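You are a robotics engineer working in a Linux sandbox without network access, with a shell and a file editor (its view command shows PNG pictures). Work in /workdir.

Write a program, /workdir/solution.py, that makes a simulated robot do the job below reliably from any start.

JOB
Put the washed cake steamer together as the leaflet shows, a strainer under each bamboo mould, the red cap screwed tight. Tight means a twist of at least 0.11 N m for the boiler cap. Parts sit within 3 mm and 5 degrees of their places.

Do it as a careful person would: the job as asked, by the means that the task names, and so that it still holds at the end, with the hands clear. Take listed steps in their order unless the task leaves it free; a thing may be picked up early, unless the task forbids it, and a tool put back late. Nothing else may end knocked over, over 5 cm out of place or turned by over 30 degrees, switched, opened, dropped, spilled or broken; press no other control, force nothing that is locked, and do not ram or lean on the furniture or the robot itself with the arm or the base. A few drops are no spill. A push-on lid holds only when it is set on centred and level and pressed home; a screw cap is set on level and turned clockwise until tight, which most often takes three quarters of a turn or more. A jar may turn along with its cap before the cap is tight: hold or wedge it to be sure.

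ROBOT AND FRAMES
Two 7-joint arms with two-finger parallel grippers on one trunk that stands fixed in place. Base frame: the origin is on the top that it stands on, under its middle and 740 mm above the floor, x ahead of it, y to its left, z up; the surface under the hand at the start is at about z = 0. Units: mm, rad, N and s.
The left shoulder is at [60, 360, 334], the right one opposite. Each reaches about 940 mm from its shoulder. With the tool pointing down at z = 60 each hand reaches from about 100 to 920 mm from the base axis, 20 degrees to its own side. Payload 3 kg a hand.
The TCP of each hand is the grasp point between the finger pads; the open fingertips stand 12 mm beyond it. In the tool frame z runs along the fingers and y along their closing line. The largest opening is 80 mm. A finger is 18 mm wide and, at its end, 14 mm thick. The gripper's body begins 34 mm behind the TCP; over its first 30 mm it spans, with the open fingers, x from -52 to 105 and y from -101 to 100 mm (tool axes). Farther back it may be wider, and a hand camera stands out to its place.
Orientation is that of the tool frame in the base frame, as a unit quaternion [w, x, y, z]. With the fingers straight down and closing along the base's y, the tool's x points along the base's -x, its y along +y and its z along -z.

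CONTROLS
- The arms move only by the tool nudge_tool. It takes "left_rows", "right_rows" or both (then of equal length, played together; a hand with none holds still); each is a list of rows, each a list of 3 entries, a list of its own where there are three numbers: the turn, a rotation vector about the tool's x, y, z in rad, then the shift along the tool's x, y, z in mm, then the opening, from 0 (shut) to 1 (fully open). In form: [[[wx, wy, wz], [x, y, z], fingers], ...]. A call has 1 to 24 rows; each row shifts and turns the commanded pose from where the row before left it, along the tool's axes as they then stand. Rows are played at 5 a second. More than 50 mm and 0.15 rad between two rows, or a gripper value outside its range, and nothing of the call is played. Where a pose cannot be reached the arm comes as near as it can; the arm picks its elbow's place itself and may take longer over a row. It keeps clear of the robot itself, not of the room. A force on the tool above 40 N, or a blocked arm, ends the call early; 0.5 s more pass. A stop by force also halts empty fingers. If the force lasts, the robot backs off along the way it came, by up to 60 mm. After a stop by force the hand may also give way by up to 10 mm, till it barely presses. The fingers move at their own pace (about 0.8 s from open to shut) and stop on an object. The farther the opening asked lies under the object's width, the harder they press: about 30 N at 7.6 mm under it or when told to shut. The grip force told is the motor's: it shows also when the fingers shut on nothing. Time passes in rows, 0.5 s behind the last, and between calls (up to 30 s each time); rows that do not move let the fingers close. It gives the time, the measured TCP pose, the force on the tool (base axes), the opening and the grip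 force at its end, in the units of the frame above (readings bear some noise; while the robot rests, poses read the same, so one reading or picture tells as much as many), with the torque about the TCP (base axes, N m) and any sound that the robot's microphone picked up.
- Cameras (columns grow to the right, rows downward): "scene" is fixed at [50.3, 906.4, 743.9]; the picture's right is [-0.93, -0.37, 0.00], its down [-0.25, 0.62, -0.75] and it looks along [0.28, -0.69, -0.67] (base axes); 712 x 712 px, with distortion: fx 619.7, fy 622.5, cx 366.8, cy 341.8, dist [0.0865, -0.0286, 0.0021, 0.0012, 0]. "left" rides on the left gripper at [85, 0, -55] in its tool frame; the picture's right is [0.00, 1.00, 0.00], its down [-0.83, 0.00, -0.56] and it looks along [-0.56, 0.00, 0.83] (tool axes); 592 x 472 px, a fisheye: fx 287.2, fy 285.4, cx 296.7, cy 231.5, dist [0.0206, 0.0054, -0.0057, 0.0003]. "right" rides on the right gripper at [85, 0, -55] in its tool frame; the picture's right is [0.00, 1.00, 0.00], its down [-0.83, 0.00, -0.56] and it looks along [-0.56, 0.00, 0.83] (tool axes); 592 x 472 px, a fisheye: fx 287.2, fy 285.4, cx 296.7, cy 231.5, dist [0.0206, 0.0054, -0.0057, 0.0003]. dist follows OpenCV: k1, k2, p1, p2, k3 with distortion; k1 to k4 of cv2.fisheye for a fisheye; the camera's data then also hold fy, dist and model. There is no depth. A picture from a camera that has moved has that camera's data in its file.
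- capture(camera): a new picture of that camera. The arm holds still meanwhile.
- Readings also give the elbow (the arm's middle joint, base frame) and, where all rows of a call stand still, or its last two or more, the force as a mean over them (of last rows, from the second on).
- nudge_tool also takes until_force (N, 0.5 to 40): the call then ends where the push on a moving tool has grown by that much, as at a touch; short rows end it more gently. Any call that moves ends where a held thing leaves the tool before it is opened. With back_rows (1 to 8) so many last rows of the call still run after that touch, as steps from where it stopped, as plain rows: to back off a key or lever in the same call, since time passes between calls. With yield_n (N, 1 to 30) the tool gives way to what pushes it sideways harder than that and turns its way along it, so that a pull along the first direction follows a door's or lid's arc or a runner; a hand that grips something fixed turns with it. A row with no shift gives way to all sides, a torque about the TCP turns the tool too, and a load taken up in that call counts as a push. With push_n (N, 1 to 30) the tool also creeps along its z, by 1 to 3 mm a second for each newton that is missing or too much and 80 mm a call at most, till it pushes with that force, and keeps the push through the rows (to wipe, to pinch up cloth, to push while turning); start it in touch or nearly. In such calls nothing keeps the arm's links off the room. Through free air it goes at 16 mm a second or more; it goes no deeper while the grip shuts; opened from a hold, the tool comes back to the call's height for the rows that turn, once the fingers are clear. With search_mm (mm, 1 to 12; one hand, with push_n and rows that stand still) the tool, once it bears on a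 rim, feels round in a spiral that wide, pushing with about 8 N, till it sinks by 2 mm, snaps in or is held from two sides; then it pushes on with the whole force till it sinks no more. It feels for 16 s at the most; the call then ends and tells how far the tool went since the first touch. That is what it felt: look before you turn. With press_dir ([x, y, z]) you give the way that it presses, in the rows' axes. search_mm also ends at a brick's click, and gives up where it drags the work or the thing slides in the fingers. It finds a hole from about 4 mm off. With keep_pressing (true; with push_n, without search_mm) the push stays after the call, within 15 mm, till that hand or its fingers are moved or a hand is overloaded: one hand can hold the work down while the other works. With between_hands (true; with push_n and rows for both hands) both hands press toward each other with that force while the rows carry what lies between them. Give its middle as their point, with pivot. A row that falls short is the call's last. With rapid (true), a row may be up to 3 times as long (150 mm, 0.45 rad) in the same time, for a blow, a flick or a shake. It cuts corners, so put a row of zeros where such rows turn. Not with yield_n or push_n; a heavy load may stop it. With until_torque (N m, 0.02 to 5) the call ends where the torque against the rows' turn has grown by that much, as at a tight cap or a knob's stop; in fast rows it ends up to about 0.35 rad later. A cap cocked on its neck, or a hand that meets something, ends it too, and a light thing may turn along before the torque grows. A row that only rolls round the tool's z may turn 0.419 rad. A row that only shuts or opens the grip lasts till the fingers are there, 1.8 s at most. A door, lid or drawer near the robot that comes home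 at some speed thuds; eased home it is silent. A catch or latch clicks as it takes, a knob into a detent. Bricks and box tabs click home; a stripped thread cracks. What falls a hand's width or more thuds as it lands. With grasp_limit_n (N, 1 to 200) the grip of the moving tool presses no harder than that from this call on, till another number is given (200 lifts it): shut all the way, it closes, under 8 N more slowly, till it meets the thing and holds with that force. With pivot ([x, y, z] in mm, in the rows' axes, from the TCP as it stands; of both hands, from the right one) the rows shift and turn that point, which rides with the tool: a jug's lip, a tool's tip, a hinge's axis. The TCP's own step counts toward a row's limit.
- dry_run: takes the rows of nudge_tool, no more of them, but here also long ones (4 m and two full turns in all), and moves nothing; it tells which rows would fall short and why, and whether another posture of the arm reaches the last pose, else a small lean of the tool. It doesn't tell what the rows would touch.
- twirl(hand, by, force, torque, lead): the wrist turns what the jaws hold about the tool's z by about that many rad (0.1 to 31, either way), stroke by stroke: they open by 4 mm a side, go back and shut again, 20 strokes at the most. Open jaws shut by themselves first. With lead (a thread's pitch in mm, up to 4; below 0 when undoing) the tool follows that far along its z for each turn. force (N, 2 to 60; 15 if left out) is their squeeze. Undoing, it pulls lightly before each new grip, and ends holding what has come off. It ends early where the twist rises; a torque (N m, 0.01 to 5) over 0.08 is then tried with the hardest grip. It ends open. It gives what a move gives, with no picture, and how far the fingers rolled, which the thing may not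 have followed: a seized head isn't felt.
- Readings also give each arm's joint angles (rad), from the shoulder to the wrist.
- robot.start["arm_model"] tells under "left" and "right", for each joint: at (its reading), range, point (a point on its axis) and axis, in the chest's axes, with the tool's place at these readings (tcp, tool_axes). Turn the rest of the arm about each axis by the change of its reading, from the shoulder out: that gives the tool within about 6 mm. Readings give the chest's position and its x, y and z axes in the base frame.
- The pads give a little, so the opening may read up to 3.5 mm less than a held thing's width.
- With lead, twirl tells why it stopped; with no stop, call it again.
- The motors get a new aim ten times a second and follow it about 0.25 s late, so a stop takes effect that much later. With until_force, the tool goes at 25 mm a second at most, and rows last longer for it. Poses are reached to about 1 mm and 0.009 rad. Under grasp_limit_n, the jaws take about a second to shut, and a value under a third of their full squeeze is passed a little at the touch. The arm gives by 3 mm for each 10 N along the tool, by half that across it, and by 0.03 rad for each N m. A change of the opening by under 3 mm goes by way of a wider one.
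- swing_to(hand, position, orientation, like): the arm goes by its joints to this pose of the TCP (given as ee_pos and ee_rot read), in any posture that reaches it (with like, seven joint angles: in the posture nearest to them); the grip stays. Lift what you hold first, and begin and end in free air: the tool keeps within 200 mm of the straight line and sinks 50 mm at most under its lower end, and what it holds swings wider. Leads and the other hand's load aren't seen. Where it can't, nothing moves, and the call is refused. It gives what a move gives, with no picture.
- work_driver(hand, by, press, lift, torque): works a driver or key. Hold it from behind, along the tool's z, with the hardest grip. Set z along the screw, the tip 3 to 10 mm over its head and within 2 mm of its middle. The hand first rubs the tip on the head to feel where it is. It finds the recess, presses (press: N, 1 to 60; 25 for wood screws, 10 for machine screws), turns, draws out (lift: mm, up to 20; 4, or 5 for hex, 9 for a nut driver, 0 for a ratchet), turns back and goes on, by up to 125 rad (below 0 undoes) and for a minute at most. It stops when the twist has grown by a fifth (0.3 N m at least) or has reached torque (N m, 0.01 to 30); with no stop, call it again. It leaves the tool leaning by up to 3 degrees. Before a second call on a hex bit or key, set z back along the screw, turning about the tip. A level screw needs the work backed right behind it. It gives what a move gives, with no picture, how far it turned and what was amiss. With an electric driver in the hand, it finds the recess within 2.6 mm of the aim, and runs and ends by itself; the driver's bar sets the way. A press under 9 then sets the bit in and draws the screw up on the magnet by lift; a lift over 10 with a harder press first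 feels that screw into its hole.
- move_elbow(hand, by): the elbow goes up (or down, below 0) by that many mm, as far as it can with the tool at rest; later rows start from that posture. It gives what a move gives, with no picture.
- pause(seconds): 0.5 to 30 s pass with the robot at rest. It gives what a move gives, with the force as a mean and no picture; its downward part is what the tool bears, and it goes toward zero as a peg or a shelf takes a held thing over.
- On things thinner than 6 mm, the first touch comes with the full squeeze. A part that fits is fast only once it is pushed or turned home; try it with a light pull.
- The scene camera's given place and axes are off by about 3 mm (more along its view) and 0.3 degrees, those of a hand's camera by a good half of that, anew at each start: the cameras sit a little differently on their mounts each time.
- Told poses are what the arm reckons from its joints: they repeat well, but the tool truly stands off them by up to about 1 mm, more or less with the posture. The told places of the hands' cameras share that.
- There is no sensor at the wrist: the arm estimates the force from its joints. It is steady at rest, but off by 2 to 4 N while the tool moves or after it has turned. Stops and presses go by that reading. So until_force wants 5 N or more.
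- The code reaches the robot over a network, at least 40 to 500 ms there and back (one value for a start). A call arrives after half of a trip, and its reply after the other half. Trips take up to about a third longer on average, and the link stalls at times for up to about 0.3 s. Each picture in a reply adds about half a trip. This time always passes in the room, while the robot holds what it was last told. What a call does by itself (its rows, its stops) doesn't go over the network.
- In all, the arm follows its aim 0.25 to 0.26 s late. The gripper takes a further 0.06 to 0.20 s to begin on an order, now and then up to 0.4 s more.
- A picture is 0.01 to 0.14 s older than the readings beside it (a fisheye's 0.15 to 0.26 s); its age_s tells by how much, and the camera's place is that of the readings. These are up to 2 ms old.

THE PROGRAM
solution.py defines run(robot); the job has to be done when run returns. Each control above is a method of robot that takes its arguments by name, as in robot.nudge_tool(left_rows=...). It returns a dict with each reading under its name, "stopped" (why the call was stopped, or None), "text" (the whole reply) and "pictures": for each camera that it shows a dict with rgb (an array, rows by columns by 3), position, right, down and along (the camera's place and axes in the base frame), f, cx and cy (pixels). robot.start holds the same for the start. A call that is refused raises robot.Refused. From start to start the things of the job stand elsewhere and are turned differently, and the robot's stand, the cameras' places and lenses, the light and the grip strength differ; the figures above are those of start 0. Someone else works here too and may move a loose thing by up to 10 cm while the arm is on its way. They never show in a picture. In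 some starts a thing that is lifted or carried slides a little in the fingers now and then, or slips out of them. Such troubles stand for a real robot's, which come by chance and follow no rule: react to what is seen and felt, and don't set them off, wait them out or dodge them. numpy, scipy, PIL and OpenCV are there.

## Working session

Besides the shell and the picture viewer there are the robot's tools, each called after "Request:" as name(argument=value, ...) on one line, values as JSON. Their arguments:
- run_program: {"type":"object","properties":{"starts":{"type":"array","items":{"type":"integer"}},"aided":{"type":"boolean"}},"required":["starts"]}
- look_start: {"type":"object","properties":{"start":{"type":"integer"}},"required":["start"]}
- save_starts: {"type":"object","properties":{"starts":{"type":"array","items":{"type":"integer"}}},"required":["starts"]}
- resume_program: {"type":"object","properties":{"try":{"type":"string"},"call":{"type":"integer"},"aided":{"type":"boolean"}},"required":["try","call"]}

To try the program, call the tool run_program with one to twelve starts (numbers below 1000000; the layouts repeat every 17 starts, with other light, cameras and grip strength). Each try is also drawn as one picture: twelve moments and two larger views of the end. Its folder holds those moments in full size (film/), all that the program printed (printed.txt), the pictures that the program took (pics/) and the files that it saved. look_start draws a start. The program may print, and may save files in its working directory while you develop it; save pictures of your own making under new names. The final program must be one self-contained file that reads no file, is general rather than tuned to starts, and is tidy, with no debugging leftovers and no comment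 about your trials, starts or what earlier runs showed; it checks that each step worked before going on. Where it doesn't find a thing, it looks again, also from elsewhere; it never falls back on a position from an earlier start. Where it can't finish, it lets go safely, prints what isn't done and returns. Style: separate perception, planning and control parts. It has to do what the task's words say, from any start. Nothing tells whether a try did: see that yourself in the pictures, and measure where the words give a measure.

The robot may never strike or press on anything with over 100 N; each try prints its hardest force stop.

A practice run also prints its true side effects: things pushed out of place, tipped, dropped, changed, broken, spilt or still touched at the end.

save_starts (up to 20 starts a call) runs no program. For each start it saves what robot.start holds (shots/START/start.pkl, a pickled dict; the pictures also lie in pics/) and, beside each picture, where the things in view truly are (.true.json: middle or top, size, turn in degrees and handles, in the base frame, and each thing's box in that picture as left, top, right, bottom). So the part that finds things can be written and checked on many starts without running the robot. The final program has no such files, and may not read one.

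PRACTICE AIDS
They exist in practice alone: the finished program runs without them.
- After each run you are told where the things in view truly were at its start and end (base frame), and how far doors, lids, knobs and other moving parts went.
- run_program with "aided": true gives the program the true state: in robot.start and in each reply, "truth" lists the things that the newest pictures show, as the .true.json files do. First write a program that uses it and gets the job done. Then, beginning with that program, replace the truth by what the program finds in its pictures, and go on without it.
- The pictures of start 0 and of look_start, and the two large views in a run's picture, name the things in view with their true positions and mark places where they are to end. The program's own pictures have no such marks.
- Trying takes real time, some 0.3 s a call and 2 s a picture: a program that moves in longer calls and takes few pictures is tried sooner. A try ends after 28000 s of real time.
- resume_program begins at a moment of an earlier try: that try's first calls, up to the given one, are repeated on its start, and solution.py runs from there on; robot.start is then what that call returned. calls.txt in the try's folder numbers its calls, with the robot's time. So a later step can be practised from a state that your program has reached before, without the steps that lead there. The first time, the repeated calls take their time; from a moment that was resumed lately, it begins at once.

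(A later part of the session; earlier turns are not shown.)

```bash
cd /workdir && cat src/35_job.py
```

```text
# ======================================================================================
# Control: the job
# ======================================================================================

TIGHT = 0.22            # N m, twice what the cap needs
MOST_TROUBLES = 25
MOST_SETBACKS = 6       # troubles in a row with no thing fitted between them


@dataclass(eq=False)
class Step:
    kind: Kind
    support: "Step" = None      # the step whose thing this one's goes on
    nozzle: np.ndarray = None
    thing: Thing = None


def misfit(thing, seat):
    """Why a thing does not sit on its seat; None if it does. Once it is down and level, the seat centres it."""
    offset = thing.pose[:3, 3] - seat[:3, 3]
    aside, tilt = (6, 1.8) if thing.kind is PLATE else (4.5, 4.5)
    if offset[2] > 2.7 or np.hypot(*offset[:2]) > aside or np.degrees(lean(thing.pose)) > tilt:
        return (f"the {thing.kind.name} sits {offset[2]:.0f} mm high, {np.hypot(*offset[:2]):.0f} mm aside "
                f"and leans by {np.degrees(lean(thing.pose)):.0f} degrees")
    return None


class Job:
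    def __init__(self, robot):
        self.robot = robot
        self.hands = {side: Hand(robot, side) for side in OTHER}
        arms = {side: hand.arm for side, hand in self.hands.items()}
        pictures = robot.start["pictures"]
        self.scene = Scene(np.array(pictures["scene"]["position"], float), [arm.shoulder for arm in arms.values()])
        self.sight, self.planner = Sight(self.scene), Planner(self.scene, arms)
        resting = bulk(arms["right"], self.planner.rest["right"])
        standing = np.vstack([resting, *(bulk(hand.arm, hand.posture) for hand in self.hands.values())])
        self.scene.walls = [wall_beyond(RIGHT, resting), wall_beyond(AHEAD, standing)]
        self.first_shots = [hand.shot(pictures[side]) for side, hand in self.hands.items()]
        self.cap, self.plate = Step(CAP), Step(PLATE)
        strainers = [Step(STRAINER, self.plate, nozzle) for nozzle in NOZZLES]
        self.steps = [self.cap, self.plate, *strainers, *(Step(MOULD, step, step.nozzle) for step in strainers)]
        self.cap_tight = False
        self.lost = None            # the thing that last went missing, as it was last known
        self.plate_spots = []       # where the plate was taken from

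    # ---- getting about

    @property
    def postures(self):
        return {side: hand.posture for side, hand in self.hands.items()}

    def travel(self, hand, goal):
        """Swings an arm to a posture through free air. False if there is no way."""
        hand.back_out()
        margins = TRAVEL
        for _ in range(5):
            if hand.stands_in(goal):
                return True
            load, grasp = (hand.load, hand.grasp) if hand.load else (None, None)
            space = self.planner.space(hand.side, hand.width, margins, load, grasp, self.hands[OTHER[hand.side]].posture)
            level = load and lean(load.pose) < 0.3
            way = find_way(space, hand.posture, goal, self.planner.rng, grasp[2, :3] if level else None,
                           0.35 if level and load.kind is PLATE else 0.7)
            if way is None:
                return False
            try:
                for posture in way:
                    hand.swing(posture)
                    if not hand.stands_in(posture):
                        break
                else:
                    return True
            except self.robot.Refused:
                margins = replace(margins, robot=margins.robot + 20)
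        return False

    def rest(self, hand):
        if not self.travel(hand, self.planner.rest[hand.side]):
            raise Trouble(f"the {hand.side} arm finds no way to rest")

    def go(self, side, posture):
        """Brings one arm to a posture, with the other one at rest."""
        self.rest(self.hands[OTHER[side]])
        return self.travel(self.hands[side], posture)

    # ---- looking

    def look(self, hand):
        """A new view from a hand, which also shows how its load now sits in the fingers."""
        view = self.sight.view(hand.shot())
        if hand.load:
            hand.grasp = self.sight.in_hand(view, hand.load.kind, hand.grasp)
            hand.load.pose = hand.pose @ invert(hand.grasp)
        return view

    def shots_over(self, point, height, **choices):
        """One shot from above a point, or none if no camera gets there."""
        for side, posture in self.planner.lookouts(point, height, self.postures, **choices)[:4]:
            if self.go(side, posture):
                return [self.hands[side].shot()]
        return []

    def views_over(self, point, height, **choices):
        return [self.sight.view(shot) for shot in self.shots_over(point, height, **choices)]

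    def survey(self):
        """Looks over the whole table, row by row till the furniture is known."""
        scene, shots, overview = self.scene, list(self.first_shots), self.robot.start["pictures"]["scene"]
        for hand in self.hands.values():
            hand.move(shifted(hand.pose, 70 * UP * (hand.pose[2, 3] < 450)))
        for x, yaws in ((310, [np.pi / 2, -np.pi / 2]), (390, [0]), (230, [0])):
            for y in (560, 340, 120, -100, -300):
                shots += self.shots_over([x, y], 360, sides=["left" if y > 0 else "right"], yaws=yaws)
            for side in self.hands:
                self.sight.calibrate(side, [shot for shot in shots if shot.side == side][:5])
            views = [self.sight.view(shot) for shot in shots]
            self.sight.survey(views, View(overview, told_place(overview)))
            if scene.leaflet is not None and len(scene.trays) == 2:
                break
        if scene.leaflet is None:
            raise Trouble("the boiler and the leaflet are not both to be seen")
        if scene.walls[0][1, 3] < -560:
            views += self.views_over([310, scene.walls[0][1, 3] + 210], 360)
        self.sight.take_stock(views, TABLE[0], (scene.leaflet[0, 3] + 120, TABLE[1, 1]))
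        scene.surveyed = True

    def search(self):
        """Looks for missing things, first where one was last seen and then farther and farther from there."""
        scene, views, known = self.scene, [], list(self.scene.things)
        around = scene.boiler[:2, 3] if self.lost is None else self.lost.middle[:2]
        grid = list(itertools.product((140, 300, 460), np.arange(scene.walls[0][1, 3] + 150, 650, 190)))
        grid.sort(key=lambda point: np.linalg.norm(point - around))
        for number, point in enumerate([around, around + (60, 0), *grid]):
            if not any(scene.missing(kind) for kind in COUNTS):
                break
            scene.disturbed |= self.lost is not None and number > 1
            height = scene.ground(np.append(point, 0)) + 270
            seen = self.views_over(point, height) or self.views_over(np.clip(point, (200, -500), (430, 600)), 360)
            if seen:
                views = views[-3:] + seen
                self.check_seats(seen)
                self.sight.take_stock(views, seen[0].position[:2] - 260, seen[0].position[:2] + 260)
        for thing in scene.loose(MOULD):
            if thing not in known and thing.quarters == 1 and self.lost:
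                thing.pose = foot_toward(thing, self.lost.middle - 100 * self.lost.pose[:3, 2])

    def check_seats(self, views):
        """Enters the missing things that have come down on a free seat."""
        for step in self.steps:
            if step.thing is None and (step.support is None or step.support.thing) and self.scene.missing(step.kind):
                thing = self.sight.find_on_seat(views, step.kind, self.seat(step))
                if thing and not misfit(thing, self.seat(step)):
                    thing.fitted, step.thing = True, thing

    def lose(self, thing):
        self.scene.things.remove(thing)
        self.lost = thing
        for step in self.steps:
            if step.thing is thing:
                step.thing = None

    def feel_way(self, hand, target, step=15.0):
        """Moves among the things. An early touch shows that the loose ones nearby are not where they seemed to be."""
        if hand.enter(target, step, until_force=10) and separation(hand.pose, target)[0] > 3:
            distance = {thing: np.linalg.norm((thing.middle - hand.pose[:3, 3])[:2]) for thing in self.scene.things}
            for thing in sorted(distance, key=distance.get, reverse=True):
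                if distance[thing] < 230 and not thing.fitted and thing is not hand.load:
                    self.lose(thing)
            self.planner.avoid.append((hand.side, hand.posture))
            raise Trouble(f"the {hand.side} hand has met something in its way")

    def expect(self, views, thing, play=None):
        """Measures a thing that should be about as it was last known."""
        quarters = thing.quarters
        if not self.sight.locate(views, thing, play):
            self.scene.disturbed |= self.scene.on_boiler(thing.middle) or quarters > 0
            self.lose(thing)
            raise Trouble(f"the {thing.kind.name} is no longer where it was")
        if thing.quarters != quarters:
            raise Trouble(f"the {thing.kind.name} is the other way up than it seemed")

    def measure_boiler(self, **choices):
        """Looks at the boiler from two opposite sides, so that the camera's errors cancel. Gives the views."""
        plate = self.plate.thing
        for first in (np.pi / 2, 0, np.pi / 4):
            views = [view for yaw in (first, first - np.pi)
                     for view in self.views_over(self.scene.boiler[:3, 3], 310, yaws=[yaw], **choices)]
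            if views and (plate and self.sight.locate_plate(views, plate) or self.sight.locate_boiler(views)):
                return views
        raise Trouble("the boiler is not to be seen")

    # ---- picking and placing

    def seat(self, step):
        """Where a step's thing belongs, by what is known."""
        if step.nozzle is None:
            return self.scene.boiler @ pose(CAP_SEAT if step.kind is CAP else PLATE_SEAT)
        return pose(carry(self.plate.thing.pose, [*step.nozzle[:2], NOZZLE_FOOT])[0])

    def take(self, thing, seat):
        """Grips a thing so that it can be set on that seat, and lifts it. Gives the hand; None if there is no grip."""
        planner = self.planner
        for _ in range(7):
            way, planned = planner.pick(thing, seat, self.postures), thing.pose
            if way is None:
                return None
            hand, width = self.hands[way.side], opening_for(thing.kind, way.grip.grasp)
            hand.back_out()
            hand.set_fingers(width)
            if not self.go(way.side, way.posture):
                planner.avoid.append((way.side, way.posture))
                continue
            views = [self.look(hand)]
            self.expect(views, thing)
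            self.sight.take_stock(views, thing.middle[:2] - 150, thing.middle[:2] + 150)
            moved = (thing.pose - planned)[:3, 3]
            _, above, down = shifted(way.poses, moved)
            if np.linalg.norm(moved) > 15:
                continue
            if not planner.can_follow(way.side, hand.posture, [above, down], width, thing):
                planner.avoid += [(way.side, way.posture)] * int(np.linalg.norm(moved) < 1.5)
                continue
            if not hand.reaches([above, down]):
                planner.avoid.append((way.side, way.posture))
                planner.margins = replace(planner.margins, robot=planner.margins.robot + 4)
                continue
            rise, planned = (above - down)[:3, 3], thing.pose
            top = max(solid.centre[2] + solid.extent[2] for solid in solids_of(thing))
            self.feel_way(hand, above)
            self.feel_way(hand, shifted(down, rise * min((top + 24 - down[2, 3]) / rise[2], 1)))
            self.expect([self.look(hand)], thing)
            moved = (thing.pose - planned)[:3, 3]
            if np.linalg.norm(moved) > 4:
                continue
            self.feel_way(hand, shifted(down, moved), 4)
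            hand.way_out.pop()
            hand.grip(thing, way.grip)
            hand.back_out(10)
            return hand
        raise Trouble(f"the hand does not get to the {thing.kind.name}")

    def bring(self, hand, seats):
        """Carries the load to where its way down to one of some seats begins.

        Gives that seat, the load's pose on it and the height of the way down.
        """
        self.look(hand)
        for seat in seats:
            for way in self.planner.place(hand.side, hand.load, hand.grasp, seat, hand.posture, hand.stance)[:12:3]:
                on_seat = invert(seat) @ way.poses[2] @ invert(hand.grasp)
                if self.go(hand.side, way.posture):
                    return seat, on_seat, way.poses[1, 2, 3] - way.poses[2, 2, 3]
        raise Trouble(f"no way to bring the {hand.load.kind.name} to its place")

    def release(self, hand):
        """Lets go, draws the hand back and gives two views of what it has left."""
        hand.let_go()
        hand.move(shifted(hand.aim, (hand.way_out.pop()[2, 3] - hand.aim[2, 3]) * UP))
        views = [self.look(hand)]
        hand.back_out()
        return views + [self.look(hand)]

    def set_down(self, hand, spots):
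        """Stands the load on one of some free spots."""
        thing = hand.load
        spot, on_spot, height = self.bring(hand, spots)
        self.look(hand)
        hand.enter(shifted(spot @ on_spot @ hand.grasp, height * UP))
        hand.enter(shifted(spot @ on_spot @ hand.grasp, -4 * UP), 3, until_force=6)
        views = self.release(hand)
        thing.pose = settled(thing, spot[2, 3])
        self.expect(views, thing, spread(5, 0.8, 0.02, 0.08))

    def spots_for(self, thing, away_from=None):
        return self.plate_spots[:1] if thing.kind is PLATE else list(self.planner.free_spots(thing, away_from))

    def put_aside(self, thing, away_from=None):
        """Moves a thing to a free spot, a quarter turn nearer to upright if it has fallen. False if it cannot be gripped."""
        for spot in self.spots_for(thing, away_from):
            hand = self.take(thing, spot)
            if hand:
                self.set_down(hand, [spot])
                return True
        return False

    def fit_on(self, hand, step):
        """Sets the load on its seat, aiming by what the hand's camera shows of both, and checks how it sits."""
        thing, views = hand.load, []
        thing.tumbled = False
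        seat, on_seat, height = self.bring(hand, [self.seat(step)])

        def over_seat(rise):
            """The tool's pose that holds the load over the seat, after another look at both."""
            nonlocal seat
            views.append(self.look(hand))
            if step.kind is not PLATE:
                seat = self.sight.locate_seat(views[-3:], thing, seat, step.support and step.support.thing)
                if seat is None:
                    raise Trouble(f"the seat for the {thing.kind.name} is not where it was")
            return shifted(seat @ on_seat @ hand.grasp, rise * UP)

        hand.enter(over_seat(height))
        hand.enter(over_seat(thing.kind.overlap + 10), 4, until_force=10)
        for last_try in (False, False, True):
            hand.move(over_seat(thing.kind.overlap + 4), 4, until_force=10)
            hand.move(shifted(seat @ on_seat @ hand.grasp, -5 * UP), 2.5, until_force=6)
            if thing.pose[2, 3] - seat[2, 3] < (5 if step.kind is PLATE else 3):
                break
            if last_try:
                hand.feel_in()
            else:
                hand.move(shifted(hand.aim, (seat[2, 3] + thing.kind.overlap + 10 - thing.pose[2, 3]) * UP), 4)
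        self.expect(self.release(hand), thing, spread(1.5, 2.5, 0.03, 0.02))
        fault = misfit(thing, seat)
        if fault:
            raise Trouble(fault)
        thing.fitted, step.thing = True, thing
        self.planner.start_afresh()

    def screw(self):
        """Turns the cap till it is tight, and checks that it has gone down its thread. A cocked one is undone again."""
        cap = self.cap.thing
        way, planned = self.planner.screwing(cap, self.postures), cap.pose
        if way is None:
            raise Trouble("no hand gets to the cap to screw it")
        hand = self.hands[way.side]
        hand.back_out()
        hand.set_fingers(opening_for(CAP))
        if not self.go(way.side, way.posture):
            raise Trouble("no hand gets to the cap to screw it")
        self.expect([self.look(hand)], cap)
        hand.enter(shifted(way.poses[1], (cap.pose - planned)[:3, 3]))
        self.expect([self.look(hand)], cap)
        self.feel_way(hand, shifted(way.poses[2], (cap.pose - planned)[:3, 3]), 4)
        turned_by, tight = 0.0, False
        while not tight and turned_by < 45:
            rolled, stopped = hand.twirl(6.0, TIGHT)
            turned_by, tight = turned_by + max(rolled, 0.5), stopped and rolled < 0.15
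        cocked = tight and turned_by < 5 and cap.pose[2, 3] > CAP_SEAT[2] - 3
        if cocked:
            hand.twirl(-turned_by - 2, 1.0)
        cap.pose = pose([*cap.pose[:2, 3], hand.pose[2, 3] - CAP.grip])
        hand.set_fingers(opening_for(CAP))
        hand.move(shifted(hand.aim, (hand.way_out[-1][2, 3] - hand.aim[2, 3]) * UP))
        hand.way_out = []
        self.expect([self.look(hand)], cap, spread(1.5, 2, 0.03))
        if cocked:
            cap.fitted, self.cap.thing = False, None
        if cocked or not tight or cap.pose[2, 3] > CAP_SEAT[2] - 3:
            raise Trouble("the cap has not screwed down tight")
        self.cap_tight = True

    def do(self, step):
        """Fits one thing, or first does what stands in the way of that."""
        scene = self.scene
        things = sorted(scene.loose(step.kind), key=lambda thing: (not scene.on_boiler(thing.middle), -thing.quarters, -thing.pose[0, 3]))
        if not things:
            raise Trouble(f"no {step.kind.name} is to be found")
        for thing in things:
            if thing.quarters or (thing.kind is PLATE and scene.on_boiler(thing.middle)):
                if self.put_aside(thing):
                    return
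                continue
            if thing.kind is PLATE:
                way = self.planner.pick(thing, self.seat(step), self.postures)
                self.measure_boiler(sides=[way.side] if way else list(OTHER))
                self.plate_spots.append(settled(thing, scene.ground(thing.middle)))
            hand = self.take(thing, self.seat(step))
            if hand:
                return self.fit_on(hand, step)
        for thing in things:
            for seat in self.spots_for(thing)[:1] if thing.quarters else [self.seat(step)]:
                other = self.planner.hindrance(thing, seat, self.postures)
                if other and self.put_aside(other, thing):
                    return
        self.planner.start_afresh(CRAMPED)
        raise Trouble(f"no way to grip the {step.kind.name}")

    # ---- the whole

    def free_hands(self):
        """Brings the hands into free air, and sets down what they hold."""
        for hand in self.hands.values():
            if hand.has_lost_load():
                self.lose(hand.load)
                self.scene.disturbed, hand.load = True, None
            if hand.load is None and hand.way_out:
                hand.set_fingers(np.clip(hand.width + 12, 50, FULL_OPENING))
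            hand.back_out()
            if hand.load:
                self.set_down(hand, self.spots_for(hand.load))

    def recover(self):
        """Frees the hands, makes sure of the boiler if the trouble was there, and finds what has gone missing."""
        at_boiler = any(self.scene.on_boiler(hand.pose[:3, 3]) and hand.way_out for hand in self.hands.values())
        self.free_hands()
        if self.scene.surveyed:
            if at_boiler:
                self.measure_boiler()
            self.search()

    def inspect(self):
        """Looks at the finished steamer, and takes back the steps whose things do not sit right."""
        views = self.measure_boiler()
        for step in self.steps:
            if step.kind is MOULD:
                self.expect(views, step.thing, spread(2, 2, 0.03))
                fault = misfit(step.thing, self.seat(step))
                if fault:
                    step.thing.fitted, step.thing = False, None
                    raise Trouble(fault)

    def work(self):
        if not self.scene.surveyed:
            self.survey()
            self.search()
        for step in self.steps:
            for _ in range(8):
                if step.thing is None:
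                    self.do(step)
            if step.thing is None:
                raise Trouble(f"the way to the {step.kind.name} does not come clear")
            if not self.cap_tight:
                self.screw()
        self.inspect()

    def attempt(self, *actions):
        """Carries out some actions, and tells whether they all went well."""
        try:
            for action in actions:
                action()
            return True
        except (Trouble, self.robot.Refused) as trouble:
            print("Trouble:", trouble)
            return False

    def put_down_anywhere(self):
        """The last resort: lowers what a hand still holds till it touches, and leaves it there."""
        for hand in self.hands.values():
            if hand.load:
                hand.enter(shifted(hand.aim, -hand.load.pose[2, 3] * UP), 4, until_force=6)
                hand.let_go()

    def undone(self):
        return ([step.kind.name + " not fitted" for step in self.steps if step.thing is None]
                + ["cap not tight"] * (not self.cap_tight))

    def run(self):
        done, history = self.attempt(self.work), []
        while not done and len(history) < MOST_TROUBLES:
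            history.append(len(self.undone()))
            if len(history) > MOST_SETBACKS and min(history[-MOST_SETBACKS:]) >= history[-MOST_SETBACKS - 1]:
                break
            done = self.attempt(self.recover, self.work)
        if not self.attempt(self.free_hands):
            self.attempt(self.put_down_anywhere)
        for hand in self.hands.values():
            self.attempt(lambda: self.rest(hand))
        print("The steamer is put together." if done else "Not done: " + ", ".join(self.undone() or ["the last check"]))


def run(robot):
    Job(robot).run()
```

```bash
cd /workdir && cat src/05_things.py src/12_shapes.py src/14_fit.py
```

```text
# ======================================================================================
# The things of the job. Each frame has its origin in the middle of the thing's foot.
# ======================================================================================

@dataclass(frozen=True)
class Kind:
    name: str
    radius: float     # where the fingers take it
    height: float
    grip: float       # height of the TCP over its foot
    overlap: float    # how far it goes down over what holds it


CAP = Kind("cap", 18.5, 18.0, 16.0, 5.0)
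PLATE = Kind("nozzle plate", 14.0, 44.0, 35.0, 10.0)
STRAINER = Kind("strainer", 16.0, 19.0, 17.0, 15.0)
MOULD = Kind("mould", 22.5, 75.0, 55.0, 19.0)

BOILER_HALF, BOILER_RIM = np.array([134.8, 79.8]), 95.0     # x points from the middle to the neck
OPENING_HALF = np.array([96.8, 76.7])                       # it lies round the plate's seat
NECK, NECK_RADIUS, NECK_BORE = np.array([100.0, 0.0, 113.2]), 13.2, 9.9
CAP_SEAT, CAP_BORE = np.array([100.0, 0.0, 108.5]), 13.5
THREAD_PITCH = 2.5
PLATE_SEAT = np.array([-35.0, 0.0, 86.5])
PLATE_HALF, PLATE_FACE = np.array([99.9, 80.8]), 10.8
NOZZLES = np.array([(x, y, 26.5) for x in (-58, 58) for y in (-42, 42)])
NOZZLE_RADIUS, NOZZLE_FOOT = 11.7, 13.0
TRAY_HALF, TRAY_FLOOR, TRAY_RIM = np.array([180.0, 160.0]), 4.0, 14.0
LEAFLET_HALF_WIDTH, LEAFLET_LENGTH, LEAFLET_LEAN = 211.0, 304.0, np.radians(30)   # origin under its front edge
COUNTS = {PLATE: 1, MOULD: 4, CAP: 1, STRAINER: 4}


@dataclass(eq=False)
class Thing:
    kind: Kind
    pose: np.ndarray
    fitted: bool = False
    tumbled: bool = False       # whether either of its ends may be the top

    @property
    def middle(self):
        return self.pose[:3, 3] + self.pose[:3, 2] * self.kind.height / 2

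    @property
    def quarters(self):
        """0 if it is upright, 1 if it lies on its side, 2 if it is upside down."""
        return round(lean(self.pose) / (np.pi / 2))


def tipped(kind, angle):
    """The pose of a round thing that is tipped about y by an angle and rests on the origin, its middle over it."""
    rotation = turn([0, angle, 0])
    height = abs(np.cos(angle)) * kind.height / 2 + abs(np.sin(angle)) * kind.radius
    return pose(height * UP - rotation[:, 2] * kind.height / 2, rotation)


def settled(thing, ground):
    """The pose in which a thing comes to rest on level ground."""
    axis = thing.pose[:3, 2]
    direction = np.arctan2(axis[1], axis[0]) if thing.quarters == 1 else heading(thing.pose)
    return pose([*thing.middle[:2], ground], turn_z(direction)) @ tipped(thing.kind, thing.quarters * np.pi / 2)


def end_for_end(thing):
    return thing.pose @ pose(thing.kind.height * UP, turn([np.pi, 0, 0]))


def foot_toward(thing, point):
    """A round thing's pose, with the end that is nearer to a point taken as its foot."""
    return end_for_end(thing) if (point - thing.middle) @ thing.pose[:3, 2] > 0 else thing.pose


def solids_of(thing):
    if thing.kind is not PLATE:
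        return [Solid(thing.pose, thing.kind.radius, 0, thing.kind.height)]
    return ([Solid(thing.pose, PLATE_HALF, 0, PLATE_FACE), Solid(thing.pose, PLATE.radius, 0, PLATE.height)]
            + [Solid(thing.pose, NOZZLE_RADIUS, 0, nozzle[2], nozzle) for nozzle in NOZZLES])


def mast_solids(camera):
    """The stand between the arms. Its pole leans back, and toward the fixed camera where it carries that."""
    foot = np.array([0.0, 0.0, 107.0])
    tips = [np.array([-170.0, 0.0, 900.0])]
    if np.hypot(*camera[:2]) < 350:
        tips.append(camera - [130, 0, 150])
    solids = [Solid(pose(), 49, 0, 68), Solid(pose(), 32, 68, 88), Solid(pose(), (97, 25), 87, 108, (-24, 0)),
              Solid(pose(camera), 70, -70, 70)]
    for tip in tips:
        pole = pose(foot, aligned(tip - foot))
        solids += [Solid(pole, 22, 0, 150), Solid(pole, 40, 150, 400), Solid(pole, 65, 400, 1000)]
    return solids


def wall_at(direction, distance):
    """The frame of a wall that stands across a level direction: on its foot, with x into it."""
    return pose(direction * distance, turn_z(np.arctan2(direction[1], direction[0])))


def wall_beyond(direction, balls):
    """The nearest that a wall could be, given some balls that are known to be free."""
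    return wall_at(direction, (balls[:, :3] @ direction + balls[:, 3]).max() + 25)


@dataclass
class Scene:
    """What is known of the room. Its things are those whose places are known."""
    fixed_camera: np.ndarray
    shoulders: list
    boiler: np.ndarray = None
    leaflet: np.ndarray = None
    trays: list = field(default_factory=list)
    walls: list = field(default_factory=list)      # the one to the right and the one ahead
    things: list = field(default_factory=list)
    surveyed: bool = False
    disturbed: bool = False                        # whether something may have fallen over

    def loose(self, kind):
        return [thing for thing in self.things if thing.kind is kind and not thing.fitted]

    def missing(self, kind):
        return COUNTS[kind] - sum(thing.kind is kind for thing in self.things)

    def on_boiler(self, point):
        return self.boiler is not None and (np.abs(carry(invert(self.boiler), point)[0, :2]) < BOILER_HALF).all()

    def ground(self, point):
        """Height of the table, the tray or the boiler's top at a point."""
        if self.on_boiler(point):
            return PLATE_SEAT[2] + PLATE_FACE
        on_tray = any((np.abs(carry(invert(tray), point)[0, :2]) < TRAY_HALF).all() for tray in self.trays)
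        return TRAY_FLOOR if on_tray else 0.0

    def move_boiler(self, to):
        for thing in self.things:
            if thing.fitted:
                thing.pose = to @ invert(self.boiler) @ thing.pose
        self.boiler = to

    def fixtures(self):
        solids = mast_solids(self.fixed_camera)
        if self.leaflet is not None:
            sheet = self.leaflet @ pose(rotation=turn([0, LEAFLET_LEAN, 0]))
            solids.append(Solid(sheet, (60, LEAFLET_HALF_WIDTH + 4), 0, LEAFLET_LENGTH + 6, (57, 0)))
        return solids

    def boiler_solids(self):
        return [Solid(self.boiler, BOILER_HALF, 0, BOILER_RIM), Solid(self.boiler, NECK_RADIUS, 0, NECK[2], NECK)]

    def thing_solids(self, *without):
        return [solid for thing in self.things if thing not in without for solid in solids_of(thing)]


HAND_CAMERA = np.array([85.0, 0.0, -55.0])
FULL_OPENING = 80.0
FINGER_BALLS = 16


def hand_balls(width):
    """Balls (x, y, z, radius) that cover the gripper, in the tool frame; the fingers come last."""
    balls = [(x, y, -44, 10) for x in (-10.5, 10.5) for y in np.linspace(-91, 91, 14)]
    balls += [(0, y, -62, 22) for y in np.linspace(-80, 80, 9)]
    balls += [(0, y, -86, 31 - abs(y) / 10) for y in np.linspace(-78, 78, 7)]
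    balls += [(0, y, -108, 16) for y in (-88, -60, 60, 88)]
    balls += [(-46, y, z, 7) for y in (-10, 10) for z in (-50, -59, -68, -77)] + [(-34, y, -51, 7) for y in (-10, 10)]
    balls += [(x, y, z, 8.5) for x, z in ((86, -64), (96, -57), (103, -67), (93, -74)) for y in (-6, 6)]
    balls += [(72, 0, -76, 7), (58, 0, -82, 7), (44, 0, -88, 7)]
    for side in (-1, 1):
        y = width / 2
        balls += [(x, side * (y + 7), z, 7) for x in (-2.5, 2.5) for z in (5, -2)]
        balls += [(0, side * (y + out), z, 10.5) for out, z in ((10, -10), (14, -17), (17, -23), (17, -30))]
    return np.array(balls, float)


# ======================================================================================
# Perception: shapes. Each gives, for an eye in the thing's frame, rows of a point, its tangent and its look.
# ======================================================================================

def marks(points, tangents=(1, 0, 0), look=EDGE):
    points = np.reshape(points, (-1, 3))
    return np.column_stack([points, np.broadcast_to(tangents, points.shape), np.full(len(points), look)])


def ring(radius, z, count=32, look=EDGE):
    angles = np.arange(count) * 2 * np.pi / count
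    c, s = np.cos(angles), np.sin(angles)
    return marks(np.column_stack([radius * c, radius * s, np.full(count, z)]), np.column_stack([-s, c, 0 * c]), look)


def line(start, end, spacing):
    start, end = np.array(start, float), np.array(end, float)
    count = int(np.linalg.norm(end - start) / spacing) + 1
    return marks(start + (np.arange(count)[:, None] + 0.5) / count * (end - start), unit(end - start))


def rectangle(half, z, spacing):
    corners = [(half[0] * a, half[1] * b, z) for a, b in ((1, 1), (-1, 1), (-1, -1), (1, -1), (1, 1))]
    return np.vstack([line(a, b, spacing) for a, b in zip(corners, corners[1:])])


def near_side(rows, eye):
    return rows[((eye[:2] - rows[:, :2]) * unit(rows[:, :2])).sum(1) > 0.1 * np.linalg.norm(eye[:2])]


def turned(eye, profile, count=32):
    """The edges of a round body, from its radii and heights, bottom to top."""
    profile = np.array([(0, profile[0][1]), *profile, (0, profile[-1][1])], float)
    normals = unit(np.diff(profile, axis=0))[:, ::-1] * [1, -1]
    parts = []
    for (radius, z), faces in zip(profile[1:], zip(normals, normals[1:])):
        rows = ring(radius, z, count)
        to_eye = np.column_stack([unit(rows[:, :2]) @ eye[:2] - radius, np.full(count, eye[2] - z)])
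        parts.append(rows[(to_eye @ np.transpose(faces)).max(1) > 0])
    for low, high, (outward, upward) in zip(profile[1:-2], profile[2:], normals[1:]):
        facing = (low[0] - upward / outward * (eye[2] - low[1])) / (np.hypot(*eye[:2]) + 1e-9)
        if high[1] - low[1] > 5 and abs(facing) < 0.75 and np.hypot(*eye[:2]) > 0.25 * abs(eye[2] - high[1]):
            for angle in np.arctan2(eye[1], eye[0]) + np.arccos(facing) * np.array([1, -1]):
                parts.append(line(*((r * np.cos(angle), r * np.sin(angle), z) for r, z in (low, high)), 4))
    return np.vstack(parts)


def placed(shape, eye, at):
    """A shape that stands at some point of a larger one."""
    return shape(eye - at) + np.append(at, np.zeros(4))


def top_shows(kind, eye):
    """Whether the eye is near and high enough to make out what is on a thing's top."""
    distance = np.linalg.norm(eye)
    steepness = (eye[2] - kind.height) / distance
    return steepness > distance / 330 or (steepness > 0.2 and distance < 120)


def bore(radius, eye):
    """The mouth in a thing's foot, if the eye is under it."""
    return ring(radius, 0)[:32 * (-eye[2] > 0.25 * np.linalg.norm(eye))]


def cap_shape(eye):
    top = eye[2] > CAP.height / 2
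    return np.vstack([turned(eye, [(18.1, 0), (18.1, 16.4), (17, CAP.height)]), bore(CAP_BORE, eye),
                      ring(12 if top else 16, CAP.height * top, 16, RED), near_side(ring(18.1, CAP.height / 2, 16, RED), eye)])


def mould_shape(eye):
    end = MOULD.height * (eye[2] > MOULD.height / 2)
    steepness = (abs(eye[2] - MOULD.height / 2) - MOULD.height / 2) / (np.hypot(*eye[:2]) + 1e-9)
    parts = [turned(eye, [(MOULD.radius, 0), (MOULD.radius, MOULD.height)])]
    parts += [near_side(ring(MOULD.radius, z, 12, TAN), eye) for z in (10, 28, 47, 65)]
    parts += [ring(17.9, end)] * int(steepness > 0.15) + [ring(20.2, end, 16, TAN)] * int(steepness > 0.9)
    return np.vstack(parts)


def strainer_shape(eye):
    parts = [turned(eye, [(STRAINER.radius, 0), (STRAINER.radius, 16.8), (14, STRAINER.height)]), bore(12.7, eye)]
    if top_shows(STRAINER, eye):
        holes = np.vstack([ring(radius, STRAINER.height, count) for radius, count in ((0, 1), (5.5, 6), (10.5, 12))])
        parts += [marks(holes[:, :3], tangent, SPOT) for tangent in (unit(eye * [1, 1, 0]), unit(np.cross(UP, eye)))]
    return np.vstack(parts)


def nozzle_shape(eye):
    top = NOZZLES[0, 2]
    return np.vstack([turned(eye, [(NOZZLE_RADIUS, NOZZLE_FOOT), (NOZZLE_RADIUS, top - 3.5), (9, top)], 20),
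                      ring(2.7, top, 12), ring(6, top, 10, TAN), near_side(ring(24.5, NOZZLE_FOOT, 24), eye)])


def plate_shape(eye):
    knob = turned(eye, [(13.7, 24), (13.7, 40.8), (11.5, PLATE.height)], 20)
    nozzles = [placed(nozzle_shape, eye, nozzle * [1, 1, 0]) for nozzle in NOZZLES]
    return np.vstack([rectangle(PLATE_HALF, PLATE_FACE, 8), knob, *nozzles])


def neck_shape(eye):
    return np.vstack([turned(eye, [(NECK_RADIUS, BOILER_RIM + 1), (NECK_RADIUS, NECK[2])]), ring(NECK_BORE, NECK[2]),
                      ring((NECK_RADIUS + NECK_BORE) / 2, NECK[2], 12, TAN)])


def boiler_shape(eye):
    opening = placed(lambda eye: rectangle(OPENING_HALF, BOILER_RIM, 5), eye, PLATE_SEAT * [1, 1, 0])
    return np.vstack([rectangle(BOILER_HALF - 0.5, BOILER_RIM, 10), opening])


def open_boiler_shape(eye):
    return np.vstack([boiler_shape(eye), placed(neck_shape, eye, NECK * [1, 1, 0])])


def tray_shape(eye):
    return rectangle(TRAY_HALF - 1, TRAY_RIM - 2, 10)


def leaflet_shape(eye):
    sheet = rectangle((LEAFLET_LENGTH / 2, LEAFLET_HALF_WIDTH), 0, 10)
    frame = pose([1, 0, 2], turn([0, LEAFLET_LEAN - np.pi / 2, 0])) @ pose([LEAFLET_LENGTH / 2, 0, 0])
    return marks(carry(frame, sheet[:, :3]), sheet[:, 3:6] @ frame[:3, :3].T)


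def pads_shape(eye):
    """The edges of the wide open fingers' pads, in the tool frame."""
    corners = np.array([(8.8, 41.5, 9.8), (8.8, 49.2, 9.8), (8.8, 49.2, -4.3), (-9.9, 49.2, -4.3), (-9.9, 40.9, -4.3), (-9.9, 40.9, 2)])
    edges = [*zip(corners, corners[1:]), np.array([(8.8, 54.4, 9), (8.8, 54.4, -3)])]
    return np.vstack([line(a * [1, side, 1], b * [1, side, 1], 1)[1:-1] for a, b in edges for side in (1, -1)])


SHAPES = {CAP: cap_shape, PLATE: plate_shape, STRAINER: strainer_shape, MOULD: mould_shape}


# ======================================================================================
# Perception: fitting shapes to pictures
# ======================================================================================

@dataclass
class Match:
    pose: np.ndarray
    edges: float = 0.0      # how well the pictures show its edges, 0 to 1
    colours: float = 0.0    # and its spots and colours, if it has any
    in_view: float = 0.0    # the share of it that the best view could show

    @property
    def score(self):
        return (0.6 * self.edges + 0.4 * self.colours) * min(1.0, 0.6 + self.in_view)


def spread(shift, rise=0.5, tilt=0.0, spin=0.0):
    """How far a pose may lie off along and about a frame's axes."""
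    return np.maximum([*np.ones(2) * shift, rise, *np.ones(2) * tilt, spin], 1e-5)


def jolted(start, frame, steps):
    """The pose after each of some small shifts and turns along a frame's axes."""
    jolts = np.tile(np.eye(4), (len(steps), 1, 1))
    jolts[:, :3, :3], jolts[:, :3, 3] = turn(steps[:, 3:]), steps[:, :3]
    return frame @ jolts @ invert(frame) @ start


class Outline:
    """What one view could show of a shape at about some pose."""

    def __init__(self, view, shape, at, hiders):
        rows = shape(carry(invert(at), view.position)[0])
        seen = view.sees(carry(at, rows[:, :3]), hiders)
        self.view, self.in_view = view, seen.mean()
        self.points, self.looks = rows[seen, :3], rows[seen, 6].astype(int)
        self.normals = view.normals(carry(at, self.points), rows[seen, 3:6] @ at[:3, :3].T)

    def pixels(self, poses):
        return self.view.project(carry(poses, self.points))

    def agreement(self, poses):
        return self.view.agreement(self.pixels(poses), self.normals, self.looks)


def outlines(views, shape, at, hiders):
    return [outline for outline in (Outline(view, shape, at, hiders) for view in views) if len(outline.looks) > 5]


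def search(views, shape, start, play, frame, hiders, tries):
    """The jolt of a pose, up to twice the play, at which the pictures agree best with a shape; and its misfit."""
    rng, seen = np.random.default_rng(0), outlines(views, shape, start, hiders)
    steps = np.vstack([np.zeros(6), rng.uniform(-2, 2, (tries, 6)) * play])
    if not seen:
        return steps[0], 0.0
    for scatter in (0.3, 0.12, 0.05):
        poses = jolted(start, frame, steps)
        agreement = [np.hstack([outline.agreement(batch) for outline in seen]).mean(1)
                     for batch in np.array_split(poses, len(poses) // 250 + 1)]
        misfit = 0.005 * ((steps / play) ** 2).sum(1) - np.concatenate(agreement)
        best = steps[np.argsort(misfit)[:8]]
        steps = np.vstack([best, np.repeat(best, 25, 0) + rng.normal(0, scatter, (200, 6)) * play])
    return steps[0], misfit.min()


def refine(views, shape, start, play, frame, hiders, step):
    """Moves a shape from that jolt on till its edges and spots lie on those in the pictures."""
    units = np.array([1, 1, 1, 0.01, 0.01, 0.01]) * 0.05
    for reach in (4, 3, 2.5, 2, 1.5, 1.5):
        poses = jolted(start, frame, step + np.vstack([np.zeros(6), np.diag(units)]))
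        normal, pull = np.diag(play ** -2.0), -step / play ** 2
        for outline in outlines(views, shape, poses[0], hiders):
            pixels = outline.pixels(poses)
            offsets, weights = outline.view.nearest_marks(pixels[0], outline.normals, outline.looks, reach)
            slopes = ((pixels[1:] - pixels[0]) * outline.normals).sum(2) / units[:, None]
            weighted = slopes * weights * np.choose(outline.looks, [1, 4, 0, 0])
            normal, pull = normal + weighted @ slopes.T, pull + weighted @ offsets
        step = step + np.linalg.solve(normal, pull)
    return jolted(start, frame, step[None])[0]


def judge(views, shape, at, hiders=()):
    seen = outlines(views, shape, at, hiders)
    if not seen:
        return Match(at)
    agreement = np.hstack([outline.agreement(at[None])[0] for outline in seen])
    is_edge = np.hstack([outline.looks for outline in seen]) == EDGE
    edges, colours = (agreement[part].sum() / (part.sum() + 1) for part in (is_edge, ~is_edge))
    return Match(at, edges, colours if (~is_edge).sum() > 5 else edges, max(outline.in_view for outline in seen))


def fit(views, shape, starts, play, hiders=(), frame=None, tries=600):
    """The best match near any of some poses. The play goes along the frame's axes, or else along the base's."""
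    frames = [pose(start[:3, 3]) if frame is None else frame for start in starts]
    steps = [search(views, shape, start, play, axes, hiders, tries) for start, axes in zip(starts, frames)]
    best = np.argsort([misfit for _, misfit in steps])[:3]
    poses = [refine(views, shape, starts[k], play, frames[k], hiders, steps[k][0]) for k in best]
    return max((judge(views, shape, at, hiders) for at in poses), key=lambda match: match.score, default=Match(pose()))
```

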